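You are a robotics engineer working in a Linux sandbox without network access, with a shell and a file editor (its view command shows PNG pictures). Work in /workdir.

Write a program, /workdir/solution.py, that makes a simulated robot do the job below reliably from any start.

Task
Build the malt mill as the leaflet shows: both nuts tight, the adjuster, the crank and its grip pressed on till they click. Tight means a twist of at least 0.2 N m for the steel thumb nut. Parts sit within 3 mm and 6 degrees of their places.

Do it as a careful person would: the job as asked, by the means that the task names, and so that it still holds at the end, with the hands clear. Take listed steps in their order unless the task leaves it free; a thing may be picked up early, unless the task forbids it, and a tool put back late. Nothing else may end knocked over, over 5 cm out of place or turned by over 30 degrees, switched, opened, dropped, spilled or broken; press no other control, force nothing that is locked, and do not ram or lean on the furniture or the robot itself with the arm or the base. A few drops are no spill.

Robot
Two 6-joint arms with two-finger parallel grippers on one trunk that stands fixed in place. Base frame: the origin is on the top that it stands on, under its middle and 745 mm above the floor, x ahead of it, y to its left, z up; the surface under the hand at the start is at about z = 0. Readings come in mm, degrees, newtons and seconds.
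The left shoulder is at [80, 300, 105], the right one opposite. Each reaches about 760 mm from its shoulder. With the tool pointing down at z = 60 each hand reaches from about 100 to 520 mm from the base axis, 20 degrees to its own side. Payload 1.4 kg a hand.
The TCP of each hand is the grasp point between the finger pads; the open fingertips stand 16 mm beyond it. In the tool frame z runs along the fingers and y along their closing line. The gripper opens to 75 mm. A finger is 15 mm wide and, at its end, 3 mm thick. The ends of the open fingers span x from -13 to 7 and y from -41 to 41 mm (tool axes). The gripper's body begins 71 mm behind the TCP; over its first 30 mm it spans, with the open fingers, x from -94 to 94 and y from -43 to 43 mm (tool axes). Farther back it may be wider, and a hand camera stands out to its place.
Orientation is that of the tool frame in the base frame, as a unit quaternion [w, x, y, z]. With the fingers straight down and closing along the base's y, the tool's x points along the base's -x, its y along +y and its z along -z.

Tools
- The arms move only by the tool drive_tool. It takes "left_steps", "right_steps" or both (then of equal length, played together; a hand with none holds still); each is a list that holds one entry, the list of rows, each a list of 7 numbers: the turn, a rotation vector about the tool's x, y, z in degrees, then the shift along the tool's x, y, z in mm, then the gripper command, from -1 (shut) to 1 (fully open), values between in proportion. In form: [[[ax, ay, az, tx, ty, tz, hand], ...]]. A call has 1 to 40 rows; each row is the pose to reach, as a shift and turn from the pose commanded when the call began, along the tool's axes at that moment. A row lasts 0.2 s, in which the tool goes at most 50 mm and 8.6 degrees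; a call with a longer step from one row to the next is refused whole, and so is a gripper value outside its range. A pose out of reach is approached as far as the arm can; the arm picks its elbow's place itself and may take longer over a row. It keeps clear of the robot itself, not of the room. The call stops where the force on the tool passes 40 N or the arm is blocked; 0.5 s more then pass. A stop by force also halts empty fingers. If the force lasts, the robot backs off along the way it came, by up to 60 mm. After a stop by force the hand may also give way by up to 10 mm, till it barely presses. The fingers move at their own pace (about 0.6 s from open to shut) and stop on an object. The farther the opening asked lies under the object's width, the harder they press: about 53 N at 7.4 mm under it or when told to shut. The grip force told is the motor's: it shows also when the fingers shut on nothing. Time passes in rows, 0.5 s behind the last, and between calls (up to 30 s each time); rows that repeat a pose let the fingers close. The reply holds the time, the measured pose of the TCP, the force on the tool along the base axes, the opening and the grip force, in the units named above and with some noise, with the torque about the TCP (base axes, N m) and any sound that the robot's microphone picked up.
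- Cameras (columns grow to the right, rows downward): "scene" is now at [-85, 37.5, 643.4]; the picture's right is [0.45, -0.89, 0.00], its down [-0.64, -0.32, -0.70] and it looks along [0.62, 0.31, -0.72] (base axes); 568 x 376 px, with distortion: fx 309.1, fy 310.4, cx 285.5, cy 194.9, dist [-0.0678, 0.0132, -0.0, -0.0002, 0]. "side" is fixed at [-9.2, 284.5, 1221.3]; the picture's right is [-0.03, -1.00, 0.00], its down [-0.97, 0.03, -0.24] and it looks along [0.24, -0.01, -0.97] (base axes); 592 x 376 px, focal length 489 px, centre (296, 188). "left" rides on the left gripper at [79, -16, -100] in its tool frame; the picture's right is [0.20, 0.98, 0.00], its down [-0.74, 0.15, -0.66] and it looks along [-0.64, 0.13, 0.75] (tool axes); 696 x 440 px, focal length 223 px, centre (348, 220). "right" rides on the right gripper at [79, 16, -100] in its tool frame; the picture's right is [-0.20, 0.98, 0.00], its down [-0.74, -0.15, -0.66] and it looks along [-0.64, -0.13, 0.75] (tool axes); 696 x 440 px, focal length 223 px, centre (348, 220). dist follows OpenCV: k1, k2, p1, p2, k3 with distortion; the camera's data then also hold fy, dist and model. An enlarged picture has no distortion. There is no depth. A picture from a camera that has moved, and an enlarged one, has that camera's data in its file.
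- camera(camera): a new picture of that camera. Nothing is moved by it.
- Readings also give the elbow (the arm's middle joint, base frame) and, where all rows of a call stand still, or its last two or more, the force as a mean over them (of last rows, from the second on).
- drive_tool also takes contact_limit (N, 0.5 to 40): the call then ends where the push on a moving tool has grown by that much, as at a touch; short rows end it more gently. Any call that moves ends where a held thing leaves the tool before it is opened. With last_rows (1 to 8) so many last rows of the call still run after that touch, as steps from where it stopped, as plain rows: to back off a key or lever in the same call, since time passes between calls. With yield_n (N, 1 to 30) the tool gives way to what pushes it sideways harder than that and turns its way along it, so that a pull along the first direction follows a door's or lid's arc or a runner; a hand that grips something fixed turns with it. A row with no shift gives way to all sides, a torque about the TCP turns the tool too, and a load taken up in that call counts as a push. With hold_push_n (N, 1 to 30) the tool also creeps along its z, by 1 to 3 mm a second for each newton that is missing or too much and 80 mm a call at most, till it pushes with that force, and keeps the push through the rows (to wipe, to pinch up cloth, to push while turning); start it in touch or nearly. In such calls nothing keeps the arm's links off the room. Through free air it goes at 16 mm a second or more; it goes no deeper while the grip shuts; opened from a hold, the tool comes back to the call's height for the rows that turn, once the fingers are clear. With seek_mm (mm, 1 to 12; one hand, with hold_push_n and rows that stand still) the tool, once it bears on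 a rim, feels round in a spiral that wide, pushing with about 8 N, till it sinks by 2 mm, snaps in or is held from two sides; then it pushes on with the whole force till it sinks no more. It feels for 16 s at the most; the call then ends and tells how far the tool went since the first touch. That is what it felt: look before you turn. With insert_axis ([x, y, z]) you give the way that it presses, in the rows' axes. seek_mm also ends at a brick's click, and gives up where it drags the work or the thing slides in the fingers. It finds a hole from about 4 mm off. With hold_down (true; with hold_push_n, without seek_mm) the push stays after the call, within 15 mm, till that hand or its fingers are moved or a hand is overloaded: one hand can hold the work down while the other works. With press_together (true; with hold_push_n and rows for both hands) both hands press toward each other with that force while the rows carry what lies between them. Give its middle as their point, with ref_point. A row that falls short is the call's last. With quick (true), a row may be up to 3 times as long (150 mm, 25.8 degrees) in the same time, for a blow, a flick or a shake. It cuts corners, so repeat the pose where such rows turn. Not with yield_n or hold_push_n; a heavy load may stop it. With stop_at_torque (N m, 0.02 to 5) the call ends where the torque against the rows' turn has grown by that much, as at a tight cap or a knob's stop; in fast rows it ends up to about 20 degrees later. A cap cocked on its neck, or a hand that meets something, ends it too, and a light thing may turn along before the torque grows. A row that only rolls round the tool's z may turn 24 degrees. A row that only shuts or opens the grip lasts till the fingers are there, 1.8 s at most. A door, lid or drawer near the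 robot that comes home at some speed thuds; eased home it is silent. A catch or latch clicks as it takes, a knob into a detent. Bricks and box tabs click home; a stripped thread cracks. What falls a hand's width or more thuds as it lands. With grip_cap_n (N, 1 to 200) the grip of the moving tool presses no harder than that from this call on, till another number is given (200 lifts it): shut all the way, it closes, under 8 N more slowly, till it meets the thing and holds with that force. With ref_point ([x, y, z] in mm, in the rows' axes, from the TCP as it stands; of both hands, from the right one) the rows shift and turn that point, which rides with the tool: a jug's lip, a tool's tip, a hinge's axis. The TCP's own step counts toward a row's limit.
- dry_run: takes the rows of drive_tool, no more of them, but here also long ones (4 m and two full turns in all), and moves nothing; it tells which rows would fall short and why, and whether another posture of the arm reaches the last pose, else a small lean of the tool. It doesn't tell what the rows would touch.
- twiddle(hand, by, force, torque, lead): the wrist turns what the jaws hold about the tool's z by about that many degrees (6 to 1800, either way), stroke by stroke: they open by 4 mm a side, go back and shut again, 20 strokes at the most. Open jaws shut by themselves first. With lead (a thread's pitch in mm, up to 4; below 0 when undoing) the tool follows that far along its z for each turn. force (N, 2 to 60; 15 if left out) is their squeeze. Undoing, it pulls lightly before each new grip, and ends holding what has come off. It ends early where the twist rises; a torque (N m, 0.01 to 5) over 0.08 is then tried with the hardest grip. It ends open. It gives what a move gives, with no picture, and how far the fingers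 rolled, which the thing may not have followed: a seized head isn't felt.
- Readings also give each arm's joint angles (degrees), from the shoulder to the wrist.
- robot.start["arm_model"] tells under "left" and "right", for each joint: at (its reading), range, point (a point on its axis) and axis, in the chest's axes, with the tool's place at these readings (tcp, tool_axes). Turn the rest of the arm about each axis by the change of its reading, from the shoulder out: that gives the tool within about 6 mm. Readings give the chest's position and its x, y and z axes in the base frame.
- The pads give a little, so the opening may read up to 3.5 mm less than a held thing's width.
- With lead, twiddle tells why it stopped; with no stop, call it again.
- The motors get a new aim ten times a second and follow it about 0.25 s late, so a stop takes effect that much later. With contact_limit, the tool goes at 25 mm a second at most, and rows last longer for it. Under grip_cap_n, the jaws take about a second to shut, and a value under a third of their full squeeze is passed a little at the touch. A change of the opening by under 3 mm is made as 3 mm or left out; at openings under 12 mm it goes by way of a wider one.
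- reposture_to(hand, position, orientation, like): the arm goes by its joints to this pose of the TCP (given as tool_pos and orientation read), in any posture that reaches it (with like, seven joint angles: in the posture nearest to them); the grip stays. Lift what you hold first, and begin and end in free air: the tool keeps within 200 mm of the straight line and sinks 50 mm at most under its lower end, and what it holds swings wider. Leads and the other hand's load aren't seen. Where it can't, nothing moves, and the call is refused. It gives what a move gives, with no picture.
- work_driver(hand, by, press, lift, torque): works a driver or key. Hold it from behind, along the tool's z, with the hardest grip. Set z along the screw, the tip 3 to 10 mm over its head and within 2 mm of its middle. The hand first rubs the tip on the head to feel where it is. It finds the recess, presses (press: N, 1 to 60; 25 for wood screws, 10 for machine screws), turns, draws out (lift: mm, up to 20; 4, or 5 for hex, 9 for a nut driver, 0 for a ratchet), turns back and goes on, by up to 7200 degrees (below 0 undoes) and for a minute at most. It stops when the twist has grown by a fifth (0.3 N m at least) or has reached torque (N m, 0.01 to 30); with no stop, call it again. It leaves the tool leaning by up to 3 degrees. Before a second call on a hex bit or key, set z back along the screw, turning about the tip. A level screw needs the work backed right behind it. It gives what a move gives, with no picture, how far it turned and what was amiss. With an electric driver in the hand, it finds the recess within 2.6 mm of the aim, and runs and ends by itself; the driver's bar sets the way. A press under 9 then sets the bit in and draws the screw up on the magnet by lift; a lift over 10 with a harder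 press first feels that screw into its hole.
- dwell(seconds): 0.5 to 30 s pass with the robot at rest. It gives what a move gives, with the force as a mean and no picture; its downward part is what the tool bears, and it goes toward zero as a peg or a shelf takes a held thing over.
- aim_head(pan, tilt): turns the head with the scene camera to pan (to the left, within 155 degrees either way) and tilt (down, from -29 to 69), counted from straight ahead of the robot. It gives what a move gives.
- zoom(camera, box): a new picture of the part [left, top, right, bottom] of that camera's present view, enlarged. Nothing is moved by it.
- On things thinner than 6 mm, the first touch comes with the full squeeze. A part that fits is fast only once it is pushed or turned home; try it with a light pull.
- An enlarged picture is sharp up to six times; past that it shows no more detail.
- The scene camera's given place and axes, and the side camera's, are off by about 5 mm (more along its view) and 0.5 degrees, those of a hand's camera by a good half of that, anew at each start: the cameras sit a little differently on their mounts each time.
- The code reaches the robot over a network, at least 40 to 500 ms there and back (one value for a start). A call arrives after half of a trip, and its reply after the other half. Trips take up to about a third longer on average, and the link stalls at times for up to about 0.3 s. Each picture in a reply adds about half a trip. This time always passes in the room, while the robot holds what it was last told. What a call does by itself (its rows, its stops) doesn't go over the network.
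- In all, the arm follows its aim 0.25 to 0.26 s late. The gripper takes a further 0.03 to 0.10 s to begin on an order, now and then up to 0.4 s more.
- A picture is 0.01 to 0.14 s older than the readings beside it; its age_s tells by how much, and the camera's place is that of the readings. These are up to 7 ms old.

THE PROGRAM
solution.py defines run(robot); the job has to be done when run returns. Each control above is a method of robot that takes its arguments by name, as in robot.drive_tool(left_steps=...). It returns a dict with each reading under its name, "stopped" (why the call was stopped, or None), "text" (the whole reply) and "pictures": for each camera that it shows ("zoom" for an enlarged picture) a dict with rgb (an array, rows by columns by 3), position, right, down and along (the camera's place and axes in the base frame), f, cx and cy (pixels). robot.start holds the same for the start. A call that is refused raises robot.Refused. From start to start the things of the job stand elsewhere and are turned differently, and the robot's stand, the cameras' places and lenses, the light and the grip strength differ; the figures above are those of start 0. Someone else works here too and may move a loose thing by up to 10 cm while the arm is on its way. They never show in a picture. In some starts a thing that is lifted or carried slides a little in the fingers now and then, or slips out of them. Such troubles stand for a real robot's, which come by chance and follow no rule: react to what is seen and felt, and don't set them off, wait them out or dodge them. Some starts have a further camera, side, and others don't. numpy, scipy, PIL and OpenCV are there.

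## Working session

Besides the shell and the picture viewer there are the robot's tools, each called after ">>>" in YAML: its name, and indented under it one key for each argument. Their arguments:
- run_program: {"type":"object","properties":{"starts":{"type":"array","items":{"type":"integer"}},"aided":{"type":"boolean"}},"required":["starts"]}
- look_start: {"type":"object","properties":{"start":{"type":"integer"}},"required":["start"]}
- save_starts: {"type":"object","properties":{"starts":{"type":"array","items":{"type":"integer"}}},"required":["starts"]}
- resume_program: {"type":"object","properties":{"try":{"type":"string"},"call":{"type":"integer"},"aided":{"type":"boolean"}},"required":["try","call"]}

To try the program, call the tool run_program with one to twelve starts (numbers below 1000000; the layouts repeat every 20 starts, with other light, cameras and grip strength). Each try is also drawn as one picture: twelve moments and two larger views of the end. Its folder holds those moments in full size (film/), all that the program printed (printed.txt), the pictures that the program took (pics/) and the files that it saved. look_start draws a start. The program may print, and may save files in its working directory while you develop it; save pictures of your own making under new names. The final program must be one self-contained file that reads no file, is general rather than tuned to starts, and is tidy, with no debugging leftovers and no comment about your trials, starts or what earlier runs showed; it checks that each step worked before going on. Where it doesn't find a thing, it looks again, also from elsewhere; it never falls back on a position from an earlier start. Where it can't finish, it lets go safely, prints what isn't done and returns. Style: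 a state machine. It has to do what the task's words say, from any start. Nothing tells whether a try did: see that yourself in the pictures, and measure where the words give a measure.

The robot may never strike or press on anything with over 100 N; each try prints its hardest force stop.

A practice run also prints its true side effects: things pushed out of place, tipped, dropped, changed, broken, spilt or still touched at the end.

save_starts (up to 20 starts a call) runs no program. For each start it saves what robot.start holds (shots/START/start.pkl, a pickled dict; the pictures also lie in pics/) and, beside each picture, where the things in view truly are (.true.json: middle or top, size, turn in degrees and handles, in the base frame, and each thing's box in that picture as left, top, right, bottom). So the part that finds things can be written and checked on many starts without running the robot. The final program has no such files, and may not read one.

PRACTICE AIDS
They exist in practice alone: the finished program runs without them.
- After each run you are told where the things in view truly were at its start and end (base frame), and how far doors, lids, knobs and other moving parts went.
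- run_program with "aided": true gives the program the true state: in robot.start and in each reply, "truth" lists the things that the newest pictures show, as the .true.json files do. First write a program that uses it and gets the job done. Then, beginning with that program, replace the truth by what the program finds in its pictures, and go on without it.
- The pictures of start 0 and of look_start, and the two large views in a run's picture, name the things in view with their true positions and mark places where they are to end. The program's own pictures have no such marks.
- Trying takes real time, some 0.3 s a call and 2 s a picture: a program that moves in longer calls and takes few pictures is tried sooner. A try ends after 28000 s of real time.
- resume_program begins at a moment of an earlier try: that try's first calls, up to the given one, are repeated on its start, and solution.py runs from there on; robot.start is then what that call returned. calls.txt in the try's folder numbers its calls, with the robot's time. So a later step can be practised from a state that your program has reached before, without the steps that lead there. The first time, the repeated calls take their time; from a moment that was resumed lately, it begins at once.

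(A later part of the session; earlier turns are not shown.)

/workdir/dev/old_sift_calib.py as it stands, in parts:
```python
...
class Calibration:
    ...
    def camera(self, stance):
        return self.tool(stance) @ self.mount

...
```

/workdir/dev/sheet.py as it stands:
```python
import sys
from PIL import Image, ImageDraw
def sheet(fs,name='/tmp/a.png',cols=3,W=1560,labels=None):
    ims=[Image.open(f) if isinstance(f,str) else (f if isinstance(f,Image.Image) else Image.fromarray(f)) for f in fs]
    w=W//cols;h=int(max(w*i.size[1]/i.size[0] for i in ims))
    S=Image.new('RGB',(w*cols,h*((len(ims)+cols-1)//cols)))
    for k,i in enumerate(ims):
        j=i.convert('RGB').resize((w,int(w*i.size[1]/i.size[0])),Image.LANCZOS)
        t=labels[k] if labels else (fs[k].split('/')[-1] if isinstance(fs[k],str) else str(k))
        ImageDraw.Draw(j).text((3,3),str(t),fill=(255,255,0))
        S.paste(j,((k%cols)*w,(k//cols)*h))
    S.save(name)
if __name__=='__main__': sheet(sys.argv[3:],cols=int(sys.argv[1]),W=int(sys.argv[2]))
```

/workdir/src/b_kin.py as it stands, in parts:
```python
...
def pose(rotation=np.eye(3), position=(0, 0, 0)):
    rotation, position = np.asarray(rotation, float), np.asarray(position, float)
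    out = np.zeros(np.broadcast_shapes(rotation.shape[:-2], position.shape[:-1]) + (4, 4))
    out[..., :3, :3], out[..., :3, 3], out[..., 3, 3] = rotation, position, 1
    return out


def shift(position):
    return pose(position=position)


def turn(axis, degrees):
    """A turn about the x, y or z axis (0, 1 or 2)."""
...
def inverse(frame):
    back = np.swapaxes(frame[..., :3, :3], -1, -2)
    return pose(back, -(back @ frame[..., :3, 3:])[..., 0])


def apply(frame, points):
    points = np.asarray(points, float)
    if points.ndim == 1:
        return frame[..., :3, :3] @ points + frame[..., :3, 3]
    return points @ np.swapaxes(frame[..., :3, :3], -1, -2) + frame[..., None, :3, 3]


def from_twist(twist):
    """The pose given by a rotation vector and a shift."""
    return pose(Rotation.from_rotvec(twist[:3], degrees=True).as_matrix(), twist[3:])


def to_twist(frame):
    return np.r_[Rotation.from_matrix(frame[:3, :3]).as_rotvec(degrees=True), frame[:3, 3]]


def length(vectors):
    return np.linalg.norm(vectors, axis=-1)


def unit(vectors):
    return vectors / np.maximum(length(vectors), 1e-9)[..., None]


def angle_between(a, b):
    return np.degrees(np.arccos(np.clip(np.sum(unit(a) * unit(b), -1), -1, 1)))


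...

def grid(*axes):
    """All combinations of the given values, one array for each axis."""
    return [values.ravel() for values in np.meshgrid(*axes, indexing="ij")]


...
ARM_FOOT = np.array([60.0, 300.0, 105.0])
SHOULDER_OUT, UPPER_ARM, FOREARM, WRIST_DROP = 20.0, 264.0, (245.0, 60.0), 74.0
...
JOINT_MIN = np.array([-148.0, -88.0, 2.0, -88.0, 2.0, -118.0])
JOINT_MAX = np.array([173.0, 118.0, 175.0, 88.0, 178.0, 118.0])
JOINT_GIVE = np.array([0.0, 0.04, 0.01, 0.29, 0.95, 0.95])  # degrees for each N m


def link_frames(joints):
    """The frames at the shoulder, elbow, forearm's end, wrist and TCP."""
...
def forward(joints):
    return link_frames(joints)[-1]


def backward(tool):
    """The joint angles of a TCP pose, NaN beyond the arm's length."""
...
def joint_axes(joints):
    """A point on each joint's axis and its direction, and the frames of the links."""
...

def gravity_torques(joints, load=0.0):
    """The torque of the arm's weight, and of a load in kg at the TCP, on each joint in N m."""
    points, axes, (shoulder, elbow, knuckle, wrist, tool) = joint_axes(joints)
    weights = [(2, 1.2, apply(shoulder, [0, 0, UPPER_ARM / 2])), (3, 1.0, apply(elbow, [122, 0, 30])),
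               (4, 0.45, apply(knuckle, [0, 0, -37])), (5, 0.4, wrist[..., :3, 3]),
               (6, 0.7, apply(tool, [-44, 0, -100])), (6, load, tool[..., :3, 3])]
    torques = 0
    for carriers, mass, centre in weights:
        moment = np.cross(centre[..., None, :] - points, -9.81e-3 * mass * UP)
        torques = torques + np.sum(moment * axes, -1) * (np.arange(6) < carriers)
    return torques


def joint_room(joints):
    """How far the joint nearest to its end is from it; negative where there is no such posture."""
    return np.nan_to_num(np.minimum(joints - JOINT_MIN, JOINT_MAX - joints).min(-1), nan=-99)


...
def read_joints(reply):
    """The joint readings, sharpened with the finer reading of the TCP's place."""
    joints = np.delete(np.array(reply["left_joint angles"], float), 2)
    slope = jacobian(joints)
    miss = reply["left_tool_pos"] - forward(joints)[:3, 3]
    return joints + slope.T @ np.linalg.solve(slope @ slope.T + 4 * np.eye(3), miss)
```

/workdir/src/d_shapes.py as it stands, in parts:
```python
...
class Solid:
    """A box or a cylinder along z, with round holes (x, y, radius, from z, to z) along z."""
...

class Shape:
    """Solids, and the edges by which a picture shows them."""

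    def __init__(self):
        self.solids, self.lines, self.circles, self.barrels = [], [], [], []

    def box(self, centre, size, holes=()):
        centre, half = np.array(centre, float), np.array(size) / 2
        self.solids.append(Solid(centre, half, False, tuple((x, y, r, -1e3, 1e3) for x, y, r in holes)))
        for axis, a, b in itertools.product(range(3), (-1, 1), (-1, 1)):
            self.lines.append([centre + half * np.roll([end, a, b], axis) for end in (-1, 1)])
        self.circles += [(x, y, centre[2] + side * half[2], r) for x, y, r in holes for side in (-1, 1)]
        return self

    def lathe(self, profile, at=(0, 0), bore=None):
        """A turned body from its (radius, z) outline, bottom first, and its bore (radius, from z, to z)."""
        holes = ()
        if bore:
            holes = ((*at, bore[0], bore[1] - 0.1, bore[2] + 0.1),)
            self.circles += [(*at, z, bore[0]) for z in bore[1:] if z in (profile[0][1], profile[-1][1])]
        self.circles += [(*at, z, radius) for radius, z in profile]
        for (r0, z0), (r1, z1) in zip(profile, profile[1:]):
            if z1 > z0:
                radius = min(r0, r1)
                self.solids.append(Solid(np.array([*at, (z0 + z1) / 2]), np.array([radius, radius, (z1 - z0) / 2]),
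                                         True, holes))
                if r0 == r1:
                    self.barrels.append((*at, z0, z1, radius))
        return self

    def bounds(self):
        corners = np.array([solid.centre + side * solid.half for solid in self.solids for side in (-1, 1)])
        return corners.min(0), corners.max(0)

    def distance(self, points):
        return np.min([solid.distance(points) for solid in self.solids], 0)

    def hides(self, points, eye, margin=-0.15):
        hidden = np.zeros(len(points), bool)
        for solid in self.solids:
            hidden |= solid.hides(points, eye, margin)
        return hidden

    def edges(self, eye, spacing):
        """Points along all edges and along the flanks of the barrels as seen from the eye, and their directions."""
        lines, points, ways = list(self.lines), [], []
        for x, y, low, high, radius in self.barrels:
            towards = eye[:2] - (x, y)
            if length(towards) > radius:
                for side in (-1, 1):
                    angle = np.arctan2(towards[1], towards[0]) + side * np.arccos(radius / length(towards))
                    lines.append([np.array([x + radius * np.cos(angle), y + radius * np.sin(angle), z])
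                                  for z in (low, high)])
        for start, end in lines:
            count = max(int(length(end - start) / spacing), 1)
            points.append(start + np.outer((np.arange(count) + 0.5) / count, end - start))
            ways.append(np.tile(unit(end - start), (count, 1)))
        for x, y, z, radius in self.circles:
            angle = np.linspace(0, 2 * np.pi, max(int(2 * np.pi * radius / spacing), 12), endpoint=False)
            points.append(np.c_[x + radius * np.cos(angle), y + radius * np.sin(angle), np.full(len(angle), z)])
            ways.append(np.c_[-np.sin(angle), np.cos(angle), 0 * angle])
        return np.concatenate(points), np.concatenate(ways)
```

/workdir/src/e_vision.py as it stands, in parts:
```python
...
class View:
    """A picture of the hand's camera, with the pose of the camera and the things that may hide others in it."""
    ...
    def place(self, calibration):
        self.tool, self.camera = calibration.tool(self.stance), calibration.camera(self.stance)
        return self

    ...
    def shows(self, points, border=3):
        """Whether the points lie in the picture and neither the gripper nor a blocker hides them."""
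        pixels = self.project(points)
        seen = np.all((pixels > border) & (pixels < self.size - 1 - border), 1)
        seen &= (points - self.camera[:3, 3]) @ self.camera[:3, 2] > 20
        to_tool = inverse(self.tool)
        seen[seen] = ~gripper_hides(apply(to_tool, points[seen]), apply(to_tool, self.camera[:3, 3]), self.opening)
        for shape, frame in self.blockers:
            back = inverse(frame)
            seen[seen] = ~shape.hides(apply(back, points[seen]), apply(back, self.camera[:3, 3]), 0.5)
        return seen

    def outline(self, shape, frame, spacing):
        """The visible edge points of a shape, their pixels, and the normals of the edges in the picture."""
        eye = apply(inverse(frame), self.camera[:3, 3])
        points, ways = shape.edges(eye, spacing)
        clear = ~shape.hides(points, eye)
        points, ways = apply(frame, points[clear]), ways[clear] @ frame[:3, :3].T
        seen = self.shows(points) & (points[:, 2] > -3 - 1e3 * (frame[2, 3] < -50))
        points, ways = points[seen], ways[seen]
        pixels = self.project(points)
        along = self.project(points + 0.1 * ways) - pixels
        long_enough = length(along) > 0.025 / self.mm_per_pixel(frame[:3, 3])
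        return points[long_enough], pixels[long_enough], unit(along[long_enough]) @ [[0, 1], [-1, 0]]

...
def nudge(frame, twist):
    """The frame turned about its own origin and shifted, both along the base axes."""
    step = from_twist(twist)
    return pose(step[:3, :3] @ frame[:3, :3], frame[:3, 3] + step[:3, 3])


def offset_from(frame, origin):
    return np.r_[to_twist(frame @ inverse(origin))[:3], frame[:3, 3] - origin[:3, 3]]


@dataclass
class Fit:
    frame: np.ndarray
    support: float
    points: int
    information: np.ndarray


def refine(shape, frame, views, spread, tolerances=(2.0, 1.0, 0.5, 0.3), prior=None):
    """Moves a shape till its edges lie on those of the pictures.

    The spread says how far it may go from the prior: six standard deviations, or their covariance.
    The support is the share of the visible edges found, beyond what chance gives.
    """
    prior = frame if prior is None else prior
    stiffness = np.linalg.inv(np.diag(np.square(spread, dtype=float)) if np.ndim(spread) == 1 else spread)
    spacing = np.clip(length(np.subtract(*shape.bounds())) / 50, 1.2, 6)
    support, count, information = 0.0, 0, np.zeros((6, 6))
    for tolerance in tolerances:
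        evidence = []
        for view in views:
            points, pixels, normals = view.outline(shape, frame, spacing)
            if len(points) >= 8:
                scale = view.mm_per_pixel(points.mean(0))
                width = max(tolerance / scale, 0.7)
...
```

View /tmp/a.png

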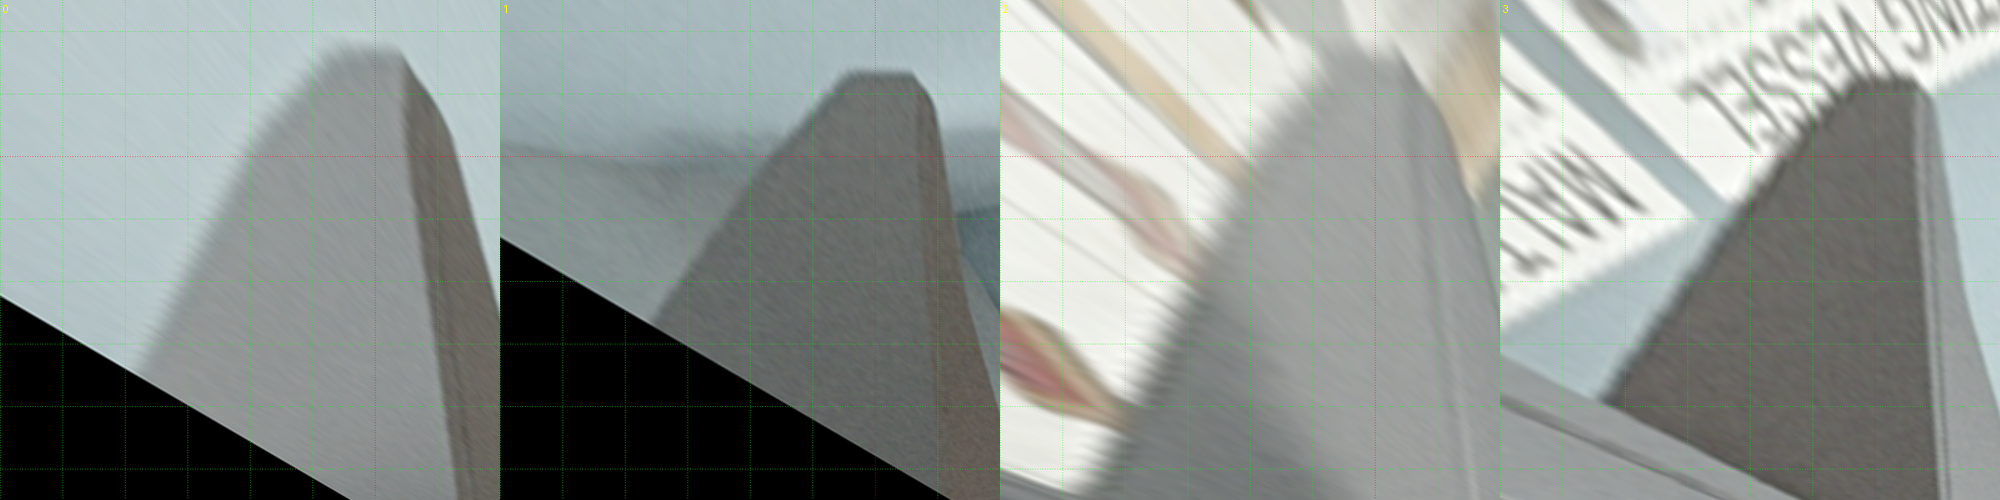

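```bash
cd /workdir
cat > src/a_head.py <<'E'
"""Builds the malt mill as its leaflet shows, with the left arm and the camera on its hand.

Lengths are in mm, angles in degrees and forces in N. Poses are 4x4 matrices; the table's top is z = 0.
"""
import itertools
from dataclasses import dataclass, field, replace
from enum import Enum, auto

import cv2
import numpy as np
from scipy.optimize import least_squares
from scipy.sparse.csgraph import dijkstra
from scipy.spatial.transform import Rotation

UP = np.array([0.0, 0.0, 1.0])


class Trouble(Exception):
    """A move that cannot be planned, or that did not go as planned."""
E
python3 - <<'E'
s=open('/workdir/src/b_kin.py').read()
a=s.index('def gravity_torques');b=s.index('def joint_room')
s=s[:a]+'''@dataclass
class Load:
    """A force on the tool, along the base axes, and the point of the tool frame where it acts."""
    force: np.ndarray = field(default_factory=lambda: np.zeros(3))
    point: np.ndarray = field(default_factory=lambda: np.zeros(3))


def joint_torques(joints, load):
    """The torques that the arm's own weight and that the load put on the joints, in N m."""
    points, axes, (shoulder, elbow, knuckle, wrist, tool) = joint_axes(joints)

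    def torque(force, at):
        return np.sum(np.cross(at[..., None, :] - points, force[..., None, :]) * axes, -1) / 1000

    links = [(2, 11.8, apply(shoulder, [0, 0, UPPER_ARM / 2])), (3, 9.8, apply(elbow, [122, 0, 30])),
             (4, 4.4, apply(knuckle, [0, 0, -37])), (5, 3.9, wrist[..., :3, 3]), (6, 6.9, apply(tool, [-44, 0, -100]))]
    own = sum(torque(-weight * UP, centre) * (np.arange(6) < carriers) for carriers, weight, centre in links)
    return own, torque(load.force, tool[..., :3, 3] + (tool[..., :3, :3] @ load.point[..., None])[..., 0])


'''+s[b:]
s=s.replace("JOINT_GIVE = np.array([0.0, 0.04, 0.01, 0.29, 0.95, 0.95])  # degrees for each N m\n","")
s=s.replace('''def grid(''','''def spins(step):
    return turn(2, np.arange(0, 360, step))


def grid(''')
open('/workdir/src/b_kin.py','w').write(s)
s=open('/workdir/src/d_shapes.py').read()
a=s.index('class Shape:')
s=s[:a]+'''class Shape:
    """Solids, and the edges by which a picture shows them."""

    def __init__(self):
        self.solids, self.lines, self.arcs, self.barrels = [], [], [], []

    def box(self, centre, size, holes=(), axes=(0, 1, 2)):
        """A box with holes (x, y, radius) through it, and edges along the given axes."""
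        centre, half = np.array(centre, float), np.array(size) / 2
        self.solids.append(Solid(centre, half, False, tuple((x, y, r, -1e3, 1e3) for x, y, r in holes)))
        for axis, a, b in itertools.product(axes, (-1, 1), (-1, 1)):
            self.lines.append([centre + half * np.roll([end, a, b], axis) for end in (-1, 1)])
        self.arcs += [(x, y, centre[2] + side * half[2], r, 0, 360) for x, y, r in holes for side in (-1, 1)]
        return self

    def lathe(self, profile, at=(0, 0), bore=None, arc=(0, 360)):
        """A turned body from its (radius, z) outline, bottom first, and its bore (radius, from z, to z)."""
        holes = ()
        if bore:
            holes = ((*at, bore[0], bore[1] - 0.1, bore[2] + 0.1),)
            self.arcs += [(*at, z, bore[0], 0, 360) for z in bore[1:] if z in (profile[0][1], profile[-1][1])]
        self.arcs += [(*at, z, radius, *arc) for radius, z in profile]
        for (r0, z0), (r1, z1) in zip(profile, profile[1:]):
            if z1 > z0:
                half = np.array([min(r0, r1), min(r0, r1), (z1 - z0) / 2])
                self.solids.append(Solid(np.array([*at, (z0 + z1) / 2]), half, True, holes))
                if r0 == r1:
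                    self.barrels.append((*at, z0, z1, r0))
        return self

    def corners(self):
        """The corners of the box around the shape."""
        ends = np.array([solid.centre + side * solid.half for solid in self.solids for side in (-1, 1)])
        return np.stack(grid(*zip(ends.min(0), ends.max(0))), 1)

    def distance(self, points):
        return np.min([solid.distance(points) for solid in self.solids], 0)

    def hides(self, points, eye, margin=-0.15):
        hidden = np.zeros(len(points), bool)
        for solid in self.solids:
            hidden |= solid.hides(points, eye, margin)
        return hidden

    def edges(self, eye, spacing):
        """Points along all edges and along the flanks of the barrels as seen from the eye, and their directions."""
        lines, points, ways = list(self.lines), [], []
        for x, y, low, high, radius in self.barrels:
            towards = eye[:2] - (x, y)
            if length(towards) > radius:
                for side in (-1, 1):
                    angle = np.arctan2(towards[1], towards[0]) + side * np.arccos(radius / length(towards))
                    lines.append([np.array([x + radius * np.cos(angle), y + radius * np.sin(angle), z])
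                                  for z in (low, high)])
        for start, end in lines:
            count = max(int(length(end - start) / spacing), 1)
            points.append(start + np.outer((np.arange(count) + 0.5) / count, end - start))
            ways.append(np.tile(unit(end - start), (count, 1)))
        for x, y, z, radius, first, last in self.arcs:
            count = max(int(np.radians(last - first) * radius / spacing), 12)
            angle = np.radians(np.linspace(first, last, count, endpoint=False))
            points.append(np.c_[x + radius * np.cos(angle), y + radius * np.sin(angle), np.full(count, z)])
            ways.append(np.c_[-np.sin(angle), np.cos(angle), 0 * angle])
        return np.concatenate(points), np.concatenate(ways)
'''
open('/workdir/src/d_shapes.py','w').write(s)
s=open('/workdir/src/e_vision.py').read()
s=s.replace("length(np.subtract(*shape.bounds())) / 50","length(np.ptp(shape.corners(), axis=0)) / 50")
s=s.replace("seen = self.shows(points) & (points[:, 2] > -3 - 1e3 * (frame[2, 3] < -50))","seen = self.shows(points)")
s=s.replace('''        for shape, frame in self.blockers:
            back = inverse(frame)
            seen[seen] = ~shape.hides(''','''        for thing in self.blockers:
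            back = inverse(thing.frame)
            seen[seen] = ~thing.kind.shape.hides(''')
open('/workdir/src/e_vision.py','w').write(s)
E
cat > src/c_calib.py <<'E'


# ---------------------------------------------------------------- where the hand and its camera truly are

CAMERA_MOUNT = pose(Rotation.from_matrix([[0.202, -0.739, -0.643], [0.979, 0.152, 0.133], [0, -0.656, 0.755]])
                    .as_matrix(), [78.9, -16.3, -99.8])
FOCAL, PICTURE = 223.1, np.array([696, 440])
BACKLASH = np.array([0.1, 0, 0, 0, 0, 0])
LINK_GIVE = np.array([0.0, 0.04, 0.01, 0.29, 0.95, 0.95])  # degrees for each N m, which the readings miss
MOTOR_GIVE = np.degrees(1 / np.array([80, 80, 80, 10, 10, 10]))  # degrees for each N m, which the readings show


@dataclass
class Stance:
    """What the true pose of the hand follows from: the joint readings, less their play, and the torques."""
    joints: np.ndarray
    torques: np.ndarray


@dataclass
class Calibration:
    """The errors of the joints, the place of the camera on the hand and that of the arm on the table."""
    zero: np.ndarray = field(default_factory=lambda: np.zeros(6))
    give: np.ndarray = field(default_factory=LINK_GIVE.copy)
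    mount: np.ndarray = field(default_factory=CAMERA_MOUNT.copy)
    foot: np.ndarray = field(default_factory=lambda: np.eye(4))

    SPREAD = np.array([2, 2, 2, 2, 2, 0.02, 0.02, 0.08, 0.25, 0.4, 0.4, 0.4, 3, 3, 3, 1, 1, 6])

    @classmethod
    def from_errors(cls, errors):
        zero, give, mount, foot = np.split(errors, [5, 9, 15])
        return cls(np.r_[0, zero], LINK_GIVE + np.r_[0, give, give[-1]], CAMERA_MOUNT @ from_twist(mount),
                   from_twist([*foot[:2], 0, 0, 0, foot[2]]))

    def joints(self, stance):
        return stance.joints + self.zero + self.give * stance.torques

    def tool(self, joints):
        return self.foot @ forward(joints)

    def solve(self, tool):
        return backward(inverse(self.foot) @ tool)

    def command(self, joints, load):
        """What the motors must be told so that the joints truly stand there and bear the load."""
        own, outer = joint_torques(joints, load)
        return joints - self.zero - self.give * (own + outer) - MOTOR_GIVE * outer
E
cat > src/f_parts.py <<'E'


# ---------------------------------------------------------------- the things of the job

MAT_TOP, MILL_FLOOR = 12.0, 29.0
ROLLER_X, ROD_X, ROD_TOP, CRANK_ARM = 16.5, 60.0, 123.2, 100.0


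@dataclass(eq=False)
class Kind:
    """A sort of thing. A part's frame lies under its middle as it sits in the mill, with z up."""
    name: str
    shape: Shape
    weight: float = 0.1
    centre: tuple = (0, 0, 0)


@dataclass(eq=False)
class Thing:
    kind: Kind
    frame: np.ndarray

    def corners(self):
        return apply(self.frame, self.kind.shape.corners())

    def middle(self):
        return self.corners().mean(0)


def roller_shape(top):
    return Shape().lathe([(4, 0), (5, 1), (5, 16), (15, 16), (16, 17), (16, 91), (15, 92), (5, 92),
                          (5, top - 1), (4, top)])


def base_shape():
    shape = Shape().box((0, 0, -20), (199.6, 109.8, 14))
    shape.box((0, 0, -6.5), (155.7, 53.7, 13), [(side * ROLLER_X, 0, 8.2) for side in (-1, 1)])
    for side in (-1, 1):
        shape.lathe([(3.95, 0), (3.95, ROD_TOP - 1), (2.9, ROD_TOP)], (side * ROD_X, 0))
    return shape


def crank_shape():
    shape = Shape().lathe([(10.6, 0), (10.6, 24)], bore=(5.5, 0, 18))
    shape.box((CRANK_ARM / 2, 0, 28), (CRANK_ARM, 22, 8), axes=(0,))
    shape.lathe([(11, 24), (11, 32)], arc=(90, 270)).lathe([(11, 24), (11, 32)], (CRANK_ARM, 0), arc=(-90, 90))
    return shape.lathe([(3.4, 32), (3.4, 67), (2.6, 68)], (CRANK_ARM, 0))


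BASE = Kind("base", base_shape())
BUSH = Kind("bush", Shape().lathe([(7, 0), (8, 1), (8, 9.3), (11, 9.3), (11, 16.3)], bore=(5.8, 0, 16.3)))
LONG_ROLLER = Kind("long roller", roller_shape(145), 5.0, (0, 0, 57))
SHORT_ROLLER = Kind("short roller", roller_shape(133), 5.0, (0, 0, 56))
RING = Kind("ring", Shape().lathe([(11.5, 0), (11.5, 8.5)], bore=(5.4, 0, 8.5)))
TUBE = Kind("tube", Shape().lathe([(9.9, 0), (9.9, 93)], bore=(4.5, 0, 93)), 0.3, (0, 0, 46))
PLATE = Kind("end plate", Shape().box((0, 0, 5), (155.7, 53.7, 9.7), [
    (side * x, 0, radius) for side in (-1, 1) for x, radius in ((ROLLER_X, 8.2), (ROD_X, 4.6))]), 2.0, (0, 0, 5))
NUT = Kind("nut", Shape().lathe([(9, 0), (9, 4), (11.7, 4), (11.7, 16)], bore=(4.2, 0, 16)), 0.4)
ADJUSTER = Kind("adjuster", Shape().lathe([(11.5, 0), (11.5, 14.8), (10.3, 16)], bore=(5.2, 0, 12)))
CRANK = Kind("crank", crank_shape(), 0.7, (42, 0, 26))
GRIP = Kind("grip", Shape().lathe([(10.5, 0), (11.5, 1), (11.5, 58), (9.5, 60)], bore=(4.2, 0, 40)), 0.2, (0, 0, 31))
E
cat > src/g_room.py <<'E'


# ---------------------------------------------------------------- keeping clear of things

def finger_balls():
    """Balls (x, y, z, radius) that fill a finger whose inner face is y = 0."""
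    balls = []
    for z in (14.5, 10, 5, -1, -8, -16, -25, -35, -47, -60):
        radius = np.interp(-z, [-14.5, 0, 20, 35, 50], [1.5, 2.8, 5, 8, 13])
        back = np.interp(-z, [-16, 0, 20, 35, 60], [-6, -18, -32, -55, -95]) + radius
        count = int((7.5 - radius - back) / max(4.5, 1.5 * radius)) + 2
        balls += [(x, radius, z, radius) for x in np.linspace(back, 7.5 - radius, count)]
    return np.array(balls)


FINGER_BALLS = finger_balls()
HAND_BALLS = np.array(
    [(x, y, -81, 13) for x in np.linspace(-86, -2, 6) for y in np.linspace(-34, 34, 5)]
    + [(-44, 0, -105, 35), (-44, 0, -130, 35), (-86, 0, -103, 24), (-44, 0, -166, 46), (87, -17, -110, 22)]
    + [(*point, 12) for point in np.linspace((-5, -2, -127), (70, -15, -109), 6)])
FOREARM_BALLS = np.array([(245, 0, 60, 50), (195, 0, 60, 40), (145, 0, 60, 40), (95, 0, 60, 40), (0, 0, 0, 55)])
SHOULDER = Shape().lathe([(44, -105), (44, -45), (62, -45), (62, 0)]).box((0, 0, -98), (80, 204, 14))
UPPER_LINK = Shape().lathe([(46, -30), (46, UPPER_ARM)])
FAR = 40.0


def balls_around(shape):
    """Balls (x, y, z, radius) that roughly fill a shape."""
    balls = []
    for solid in shape.solids:
        radius = max(solid.half[0] if solid.is_round else solid.half.min(), 4)
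        spans = np.maximum(solid.half - radius / 2, 0) * [not solid.is_round, not solid.is_round, 1]
        offsets = np.stack(grid(*[np.linspace(-span, span, int(2 * span / max(radius, 12)) + 1 + (span > 4))
                                  if span > 4 else [0] for span in spans]), 1)
        balls += [(*point, 1.15 * radius) for point in solid.centre + offsets]
    return np.array(balls)


class Room:
    """The things that the arm and what it holds must keep clear of."""

    def __init__(self):
        self.calibration, self.things, self.held = Calibration(), [], None
        self.random = np.random.default_rng(0)

    def balls(self, joints, opening, held):
        """The centres of the balls around the hand, its load and the forearm in each posture, and their radii."""
        shoulder, elbow, _, _, tool = [self.calibration.foot @ frame for frame in link_frames(joints)]
        finger = FINGER_BALLS + [0, opening / 2, 0, 0]
        hand = [finger, finger * [1, -1, 1, 1], HAND_BALLS]
        if held:
            load = balls_around(held.kind.shape)
            hand.append(np.c_[apply(held.frame, load[:, :3]), load[:, 3]])
        hand = np.concatenate(hand)
        centres = np.concatenate([apply(tool, hand[:, :3]), apply(elbow, FOREARM_BALLS[:, :3])], 1)
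        return centres, np.r_[hand[:, 3], FOREARM_BALLS[:, 3]], shoulder

    def gaps(self, joints, opening, held=None, things=None):
        """The least gap to the table, to the arm itself and to each thing, for each posture."""
        centres, radii, shoulder = self.balls(joints, opening, held)
        hand, hand_radii = centres[:, :-len(FOREARM_BALLS)], radii[:-len(FOREARM_BALLS)]
        gaps = [(centres[..., 2] - radii).min(1)]
        for shape, local in ((SHOULDER, hand - ARM_FOOT), (UPPER_LINK, apply(inverse(shoulder), hand))):
            gaps.append((shape.distance(local) - hand_radii).min(1))
        lowest, highest = (centres - radii[:, None]).min(1) - FAR, (centres + radii[:, None]).max(1) + FAR
        for thing in self.things if things is None else things:
            corners, gap = thing.corners(), np.full(len(joints), FAR)
            near = np.all((lowest < corners.max(0)) & (highest > corners.min(0)), 1)
            if near.any():
                gap[near] = (thing.kind.shape.distance(apply(inverse(thing.frame), centres[near])) - radii).min(1)
            gaps.append(gap)
        return np.minimum(np.stack(gaps, 1), FAR)

    def clearance(self, joints, opening):
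        return self.gaps(joints, opening, self.held).min(1)

    def route(self, start, goal, opening, margin=10.0):
        """A fine chain of postures from start to goal, and the clearance along it."""
        ends = self.clearance(np.array([start, goal]), opening)
        nodes, blocked, checked = np.array([start, goal]), set(), {}
        for attempt in range(7):
            marks = landmarks(nodes)
            cost = length(marks[:, None] - marks[None]).max(-1) + 25
            for _ in range(60):
                for a, b in blocked:
                    cost[a, b] = cost[b, a] = np.inf
                before = dijkstra(cost, indices=0, return_predecessors=True)[1]
                if before[1] < 0:
                    break
                chain = [1]
                while chain[0]:
                    chain.insert(0, before[chain[0]])
                for a, b in zip(chain, chain[1:]):
                    if (a, b) not in checked:
                        path = np.linspace(nodes[a], nodes[b], int(cost[a, b] / 9) + 2)
                        away = length(landmarks(path)[:, None] - marks[None, :2]).max(-1)
                        checked[a, b] = path, self.clearance(path, opening)
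                        if np.any(checked[a, b][1] < np.minimum((ends - 1 + 0.15 * away).min(1), margin)):
                            blocked.add((a, b))
                            break
                else:
                    legs = [checked[pair] for pair in zip(chain, chain[1:])]
                    return tuple(np.concatenate(part) for part in zip(*legs))
            nodes = np.concatenate([nodes, self.waypoints(start, goal, opening, margin, 1 + attempt / 2)])
        raise Trouble("no free way for the arm")

    def waypoints(self, start, goal, opening, margin, width):
        """Free postures above and around the straight way."""
        share = np.clip(self.random.uniform(-0.6, 1.6, (60, 1)), 0, 1)
        raised = self.random.uniform(0, 1, (60, 1)) * [0, -22, -14, 8, 0, 0] * width ** 0.5
        joints = start + share * (goal - start) + raised + self.random.normal(0, 1, (60, 6)) * [3, 3, 4, 8, 6, 8] * width
        joints = np.clip(joints, JOINT_MIN + 5, JOINT_MAX - 5)
        return joints[self.clearance(joints, opening) > 1.5 * margin][:25]


def landmarks(joints):
    """Points that tell how far the hand moves between postures."""
    return apply(forward(joints), [[0, 0, 40], [87, -17, -110], [-95, 0, -80], [-44, 0, -200]])
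E
cat > src/h_arm.py <<'E'


# ---------------------------------------------------------------- moving the arm

OPEN, SHUT = 75.0, 0.0


class Arm:
    """Drives the left arm by its true joint angles, making up for friction and for the give under a load."""

    def __init__(self, robot, room):
        self.robot, self.room, self.reply = robot, room, robot.start
        self.aim = self.reading = read_joints(robot.start)
        self.bias, self.friction, self.ways = np.zeros(6), np.zeros(6), np.zeros(6)
        self.jaws, self.load, self.clicks = OPEN, Load(), 0
        self.target = self.joints

    @property
    def stance(self):
        return Stance(self.reading - BACKLASH * self.ways, sum(joint_torques(self.reading, self.load)))

    @property
    def joints(self):
        return self.room.calibration.joints(self.stance)

    @property
    def tool(self):
        return self.room.calibration.tool(self.joints)

    @property
    def width(self):
        return self.reply["left_grip_width"]

    def take(self, reply):
        self.reply, self.reading = reply, read_joints(reply)
        self.clicks += "click" in reply["text"]

    def reset(self):
        """Gives the robot a known aim at the place where the arm stands."""
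        self.aim = np.clip(self.reading - MOTOR_GIVE * joint_torques(self.reading, self.load)[1],
                           JOINT_MIN + 1, JOINT_MAX - 1)
        tool = forward(self.aim)
        orientation = np.roll(Rotation.from_matrix(tool[:3, :3]).as_quat(), 1)
        self.take(self.robot.reposture_to(hand="left", position=tool[:3, 3].tolist(), orientation=orientation.tolist()))
        self.target = self.joints

    def send(self, commands, jaws):
        """Plays motor commands, one or more rows for each."""
        rows, last = [], self.aim
        for command, opening in zip(np.clip(commands, JOINT_MIN + 0.3, JOINT_MAX - 0.3), jaws):
            step = to_twist(inverse(forward(last)) @ forward(command))
            count = int(max(length(step[:3]) / 7.5, length(step[3:]) / 45)) + 1
            rows += [(joints, opening) for joints in np.linspace(last, command, count + 1)[1:]]
            last = command
        for first in range(0, len(rows), 40):
            back = inverse(forward(self.aim))
            steps = [[*to_twist(back @ forward(joints)).tolist(), 2 * float(opening) / OPEN - 1]
                     for joints, opening in rows[first:first + 40]]
            self.take(self.robot.drive_tool(left_steps=[steps]))
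            self.aim, self.jaws = rows[first + len(steps) - 1]
            if self.reply["stopped"]:
                self.aim, self.target = self.reading, self.joints
                raise Trouble(self.reply["stopped"])

    def play(self, path, load=None, jaws=None):
        """Goes through the postures, one for each row, while the load changes evenly to the given one."""
        path, load = np.atleast_2d(path), load or self.load
        ways = []
        for step in np.diff(path, axis=0, prepend=[self.target]):
            self.ways = np.where(np.abs(step) > 0.04, np.sign(step), self.ways)
            ways.append(self.ways)
        share = np.linspace(0, 1, len(path) + 1)[1:, None]
        commands = ((1 - share) * self.room.calibration.command(path, self.load)
                    + share * self.room.calibration.command(path, load))
        self.target, self.load = path[-1], load
        self.send(commands + self.bias + self.friction * np.array(ways),
                  np.broadcast_to(self.jaws if jaws is None else jaws, len(path)))

    def glide(self, path, clearance, fastest=45.0, **changes):
        """Follows a fine chain of postures, the slower the less room there is and the nearer its ends are."""
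        steps = length(np.diff(landmarks(path), axis=0)).max(1) + 1e-6
        done = np.cumsum(steps) - steps / 2
        pace = np.minimum(4 + 0.8 * np.maximum(clearance, 0)[1:], 3 + 0.6 * np.minimum(done, steps.sum() - done))
        time = np.r_[0, np.cumsum(steps / np.minimum(pace, fastest))]
        times = np.linspace(0, time[-1], int(time[-1]) + 2)[1:]
        self.play(np.stack([np.interp(times, time, angles) for angles in path.T], 1), **changes)

    def travel(self, goal):
        """Goes to a posture by a way that is clear of all things."""
        self.glide(*self.room.route(self.target, goal, self.width))

    def line(self, tool, count):
        """The postures along the straight line from the present target to a pose of the tool."""
        start = self.room.calibration.tool(self.target)
        twist = offset_from(tool, start)
        path = self.room.calibration.solve(np.array([nudge(start, twist * share) for share in np.linspace(0, 1, count)]))
        if np.isnan(path).any():
            raise Trouble("out of reach")
        return path

    def slide(self, tool, fastest=12.0, **changes):
        """Goes straight to a pose of the tool."""
        self.glide(self.line(tool, 20), np.full(20, FAR), fastest, **changes)

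    def settle(self, point=(0, 0, 0), within=0.5):
        """Works off what is left between the target and the place that a point of the tool has got to."""
        for _ in range(4):
            miss = self.target - self.joints
            if length(apply(self.room.calibration.tool(self.target) - self.tool, point)) < within:
                break
            ways = np.where(np.abs(miss) > 0.08, np.sign(miss), self.ways)
            self.bias += miss * np.where(ways == self.ways, 0.9, 0.6) * (np.abs(miss) > 0.05)
            self.ways = ways
            self.play([self.target] * 2)

    def feel_friction(self):
        """Measures how far each joint trails its command, by a small slow move there and back."""
        middle, lags = self.target, []
        for side in (1, -1):
            self.play(middle + side * np.outer([-1.5, -3, -3, -2, -1.2, -0.6, -0.3, 0], np.ones(6)))
            lags.append(self.aim - self.reading)
        self.friction, self.bias = 0.85 * np.maximum(lags[0] - lags[1], 0) / 2, (lags[0] + lags[1]) / 2

    def set_jaws(self, opening, load=None):
        self.play([self.target] * 3, load, opening)
E
cat > src/i_eye.py <<'E'


# ---------------------------------------------------------------- taking pictures

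def take_view(arm, points):
    """An enlarged picture of the hand's camera that takes in the points."""
    calibration = arm.room.calibration
    local = apply(inverse(arm.tool @ calibration.mount), points)
    pixels = np.clip(local[:, :2] / np.maximum(local[:, 2:], 20) * FOCAL + PICTURE / 2, 0, PICTURE)
    half = PICTURE / 2 * np.clip((np.ptp(pixels, axis=0) / PICTURE).max(), 1 / 6, 1)
    middle = np.clip((pixels.min(0) + pixels.max(0)) / 2, half, PICTURE - half)
    box = np.round(np.r_[middle - half, middle + half]).astype(int).tolist()
    picture = arm.robot.zoom(camera="left", box=box)["pictures"]["zoom"]
    return View(picture, arm.stance, arm.width).place(calibration)


def viewpoints(room, point, distances, tilts, opening, count=1500):
    """Free postures in which the camera has the point in the clear upper middle of its picture.

    Also gives the direction from the point to the camera in each.
    """
    draw = room.random.uniform
    sight = (shift(point) @ turn(2, draw(0, 360, count)) @ turn(1, draw(*tilts, count))
             @ shift(np.outer(draw(*distances, count), UP)) @ turn(0, 180) @ turn(2, draw(0, 360, count)))
    joints = room.calibration.solve(sight @ turn(0, -28) @ inverse(room.calibration.mount))
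    usable = joint_room(joints) > 7
    if usable.any():
        usable[usable] = room.clearance(joints[usable], opening) > 15
    return joints[usable], -sight[usable, :3, 2]


def effort(joints, start):
    """How far the hand has to go from the start to each posture."""
    return length(landmarks(joints) - landmarks(start)).max(-1) + 0.5 * np.abs(joints - start).max(-1)


def around(point, reach):
    """The corners of a cube around the point."""
    return point + reach * np.stack(grid(*[(-1, 1)] * 3), 1)
E
python3 - <<'E'
s=open('/workdir/src/e_vision.py').read()
s=s.replace("        self.tool, self.camera = calibration.tool(self.stance), calibration.camera(self.stance)\n","        self.tool = calibration.tool(calibration.joints(self.stance))\n        self.camera = self.tool @ calibration.mount\n")
open('/workdir/src/e_vision.py','w').write(s)
E
cat > dev/lib.py <<'E'
import glob,os,sys,pickle,time,json
for _f in sorted(glob.glob('/workdir/src/*.py')): exec(compile(open(_f).read(),_f,'exec'))
np.set_printoptions(precision=2,suppress=True,linewidth=190)
cv2.setNumThreads(1)
sys.path.insert(0,'/workdir/dev')
from sheet import sheet
def bright(rgb): return (255*(rgb/255.)**.75).astype('u1')
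def overlay(v,items,zoom=1,crop=None,spacing=1.5):
    im=cv2.resize(bright(v.rgb),None,fx=zoom,fy=zoom,interpolation=cv2.INTER_CUBIC);allp=[]
    for k,it in enumerate(items):
        sh,fr=(it.kind.shape,it.frame) if hasattr(it,'kind') else it
        _,px,_=v.outline(sh,fr,spacing);px=(px+.5)*zoom-.5;allp.append(px)
        for p in px: cv2.circle(im,tuple(map(int,np.round(p*8))),4,[(0,255,255),(255,0,255),(0,255,0),(255,255,0)][k%4],-1,cv2.LINE_AA,3)
    if crop and sum(map(len,allp)):
        p=np.concatenate(allp);c=(p.min(0)+p.max(0))/2;h=max((np.ptp(p,axis=0)/[1.4,1]).max()/2*crop,20)
        im=cv2.getRectSubPix(im,(int(2.8*h),int(2*h)),tuple(map(float,c)))
    return im
def truth(start):
    out={}
    for c in('scene','side','left','right'):
        for t in json.load(open(f'/workdir/shots/{start%20}/pics/000_{c}.true.json'))['things']: out[(t['name'],*t['centre'])]=t
    return list(out.values())
def pack(v): return dict(rgb=v.rgb,f=v.focal,cx=v.centre[0]+.5,cy=v.centre[1]+.5,joints=v.stance.joints,torques=v.stance.torques,opening=v.opening)
def unpack(d): return View(d,Stance(d['joints'],d['torques']),d['opening'])
E
cat > /tmp/s.py <<'E'
import sys;sys.path.insert(0,'/workdir/dev')
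from lib import *
for s in range(20):
    T=truth(s);print(s,len(T),[(t['centre'],t['yaw']) for t in T if 'plate' in t['name']],[t['centre'][:2] for t in T if 'tube' in t['name']])
P=np.array([t['centre'] for s in range(20) for t in truth(s)]);print(P.min(0),P.max(0))
print(len(FINGER_BALLS),len(HAND_BALLS),[len(balls_around(k.shape)) for k in(BUSH,LONG_ROLLER,PLATE,CRANK,TUBE)])
E
python3 /tmp/s.py
```

```text
0 16 [([460.0, 320.0, 27.0], -90.0)] [[470.0, 150.0], [470.0, 80.0]]
1 16 [([460.0, 320.0, 27.0], -90.0)] [[470.0, 150.0], [470.0, 80.0]]
2 16 [([460.0, 320.0, 27.0], -90.0)] [[470.0, 150.0], [470.0, 80.0]]
3 16 [([460.0, 320.0, 27.0], -90.0)] [[470.0, 150.0], [470.0, 80.0]]
4 16 [([460.0, 320.0, 27.0], -90.0)] [[470.0, 150.0], [470.0, 80.0]]
5 16 [([460.0, 320.0, 27.0], -90.0)] [[470.0, 150.0], [470.0, 80.0]]
6 16 [([460.0, 320.0, 27.0], -90.0)] [[470.0, 150.0], [470.0, 80.0]]
7 16 [([460.0, 320.0, 27.0], -90.0)] [[470.0, 150.0], [470.0, 80.0]]
8 16 [([460.0, 320.0, 27.0], -90.0)] [[470.0, 150.0], [470.0, 80.0]]
9 16 [([460.0, 320.0, 27.0], -90.0)] [[470.0, 150.0], [470.0, 80.0]]
10 16 [([460.0, 320.0, 27.0], -90.0)] [[470.0, 150.0], [470.0, 80.0]]
11 16 [([460.0, 320.0, 27.0], -90.0)] [[470.0, 150.0], [470.0, 80.0]]
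12 16 [([410.0, 320.0, 27.0], -90.0)] [[420.0, 150.0], [420.0, 80.0]]
13 16 [([460.0, 320.0, 27.0], -90.0)] [[470.0, 150.0], [470.0, 80.0]]
14 16 [([460.0, 320.0, 27.0], -90.0)] [[470.0, 150.0], [470.0, 80.0]]
15 16 [([460.0, 320.0, 27.0], -90.0)] [[470.0, 150.0], [470.0, 80.0]]
16 16 [([460.0, 320.0, 27.0], -90.0)] [[470.0, 150.0], [470.0, 80.0]]
17 16 [([460.0, 310.0, 27.0], -90.0)] [[470.0, 150.0], [470.0, 80.0]]
18 16 [([460.0, 320.0, 27.0], -90.0)] [[470.0, 150.0], [470.0, 80.0]]
19 16 [([460.0, 320.0, 27.0], -90.0)] [[470.0, 150.0], [470.0, 80.0]]
[  86. -270.    5.] [545. 763.  72.]
52 41 [3, 16, 84, 40, 8]
```

```bash
cd /workdir && cat > /tmp/s.py <<'E'
import sys;sys.path.insert(0,'/workdir/dev')
from lib import *
for s in range(20):
    T=truth(s);print(s,[(t['name'].split()[-1],*map(int,t['centre']),t['tilt']) for t in T if t['centre'][1]<-30 or t['centre'][1]>735 or t['centre'][0]<140 or t['centre'][0]>520])
E
python3 /tmp/s.py; python3 dev/sheet.py 3 1776 shots/{17,12,5,9,13,16}/pics/000_side.png
```

```text
0 []
1 [('ring', 182, 756, 5, 0), ('grip', 429, -88, 11, 90)]
2 [('carton', 365, -270, 11, 0)]
3 [('ring', 343, 763, 5, 0), ('grip', 444, -36, 23, 90)]
4 []
5 [('roller', 539, 636, 16, 90)]
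6 [('roller', 540, 425, 16, 90)]
7 [('roller', 521, 484, 28, 90)]
8 [('roller', 545, 677, 16, 90)]
9 [('grip', 485, -38, 24, 90), ('carton', 365, -270, 11, 0)]
10 []
11 []
12 [('grip', 86, 66, 11, 90), ('pot', 410, -225, 12, 0)]
13 []
14 [('ring', 111, 725, 5, 0)]
15 [('roller', 540, 514, 16, 90)]
16 [('roller', 540, 536, 16, 90), ('grip', 476, -43, 23, 90)]
17 []
18 [('ring', 158, 738, 5, 0), ('grip', 489, -90, 12, 90)]
19 []
```

View /tmp/a.png

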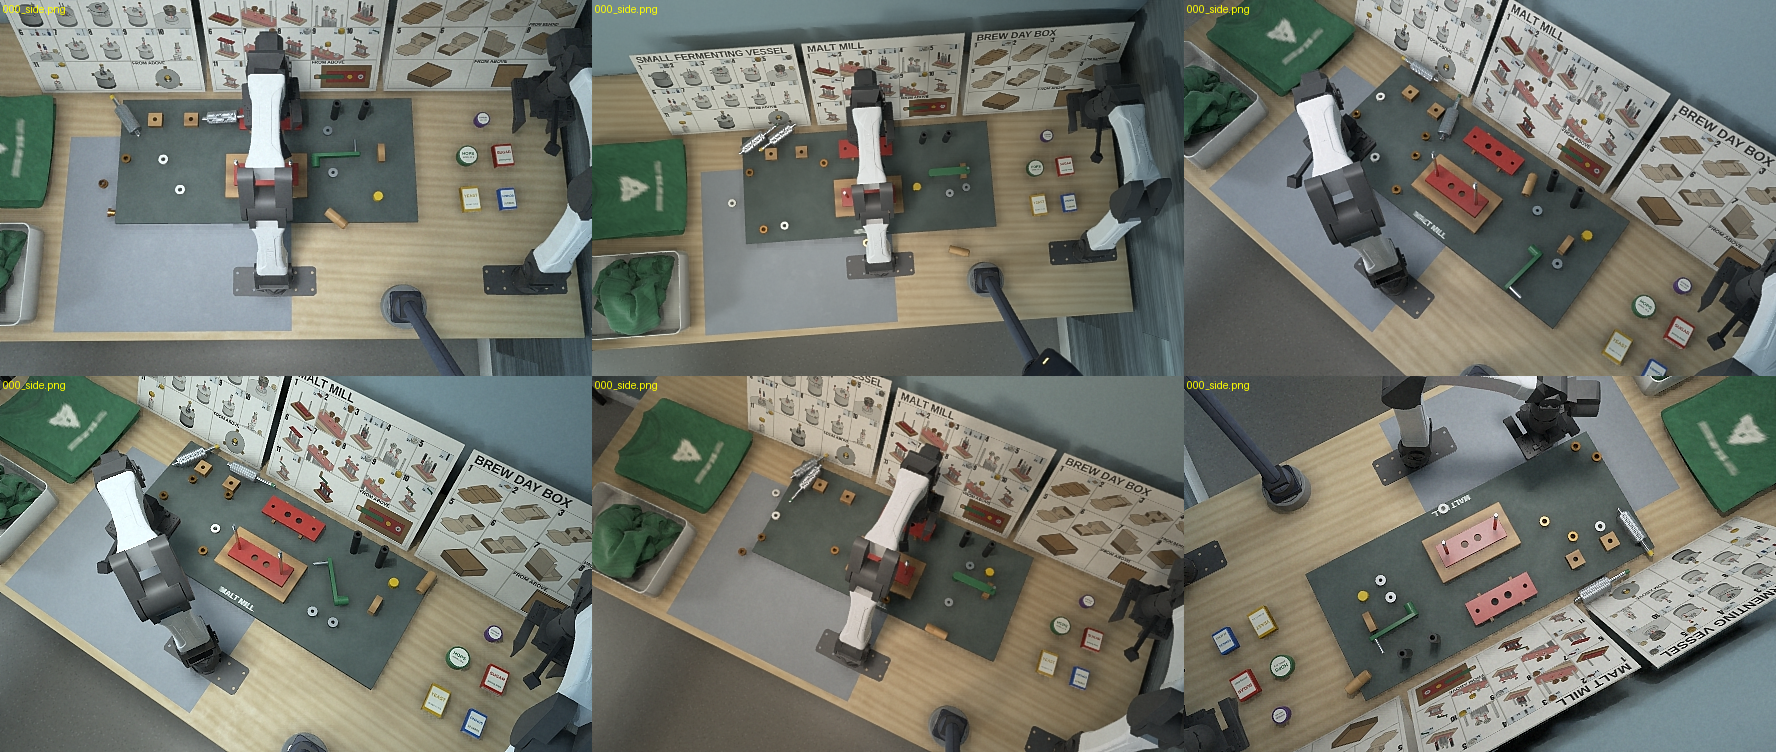

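```bash
cd /workdir && sed -i 's/turn(0, -28)/turn(0, -23)/' src/i_eye.py && cat > dev/e4.py <<'E'
import sys;sys.path.insert(0,'/workdir/dev')
from lib import *
def run(robot):
    t0=time.process_time();room=Room();arm=Arm(robot,room);out=[]
    plate=[t for t in robot.start['truth'] if 'plate' in t['name']][0]['centre'] if not isinstance(robot.start['truth'],dict) else [t for t in robot.start['truth']['things'] if 'plate' in t['name']][0]['centre']
    mill=np.array([plate[0]-145,320,41.])
    box=lambda c,s:Thing(Kind('x',Shape().box((0,0,0),s)),shift(c))
    room.things=[box((400,350,85),(600,1200,170)),box((mill[0]+380,300,300),(200,1500,600)),box((-30,0,400),(130,130,800)),box((250,-330,250),(700,200,500))]
    arm.reset();up=arm.target+[0,-13,-7,-2,0,0];arm.glide(np.linspace(arm.target,up,10),np.full(10,20.),jaws=SHUT);arm.feel_friction()
    print('friction',arm.friction,arm.bias,arm.tool[:3,3],room.clearance(arm.target[None],0))
    def shot(tag,pts): d=pack(take_view(arm,pts));d['tag']=tag;d['lag']=arm.target-arm.joints;out.append(d)
    Q,N=viewpoints(room,np.array([340,310,30.]),(380,430),(0,10),0);arm.travel(Q[effort(Q,arm.target).argmin()]);shot('first',around(np.array([340,310,30.]),230)*[1,1,0])
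    Q,N=viewpoints(room,mill+[0,0,30],(250,330),(0,45),0,4000);print(len(Q))
    chosen=[arm.target]
    for k in range(11):
        d=np.min([length((Q-c)*[1,1,1,1,1,.6]) for c in chosen],0);chosen.append(Q[d.argmax()])
    chosen=chosen[1:]
    while chosen:
        q=chosen.pop(effort(np.array(chosen),arm.target).argmin());arm.travel(q)
        shot('cal',apply(shift(mill)@turn(2,90),np.r_[np.stack(grid((-112,112),(-68,68),(-20,)),1),np.stack(grid((-75,75),(-15,15),(128,)),1)]))
    for j,y in enumerate(np.linspace(-370,420,6)):
        for x in (-150,10,165)[::(-1)**j]:
            p=mill*[1,1,0]+[x,y,20];Q,N=viewpoints(room,p,(310,350),(0,22),0)
            if not len(Q): print('none',p);continue
            arm.travel(Q[(effort(Q,arm.target)+15*angle_between(N,UP)).argmin()])
            cam=arm.tool@room.calibration.mount
            shot('survey',apply(cam,np.array([[-175,-218,223],[175,5,223.]])))
    pickle.dump(out,open('views.pkl','wb'));print('lag',np.std([d['lag'] for d in out],0),'cpu',time.process_time()-t0)
E
cp dev/e4.py solution.py
```

```text
(no output)
```

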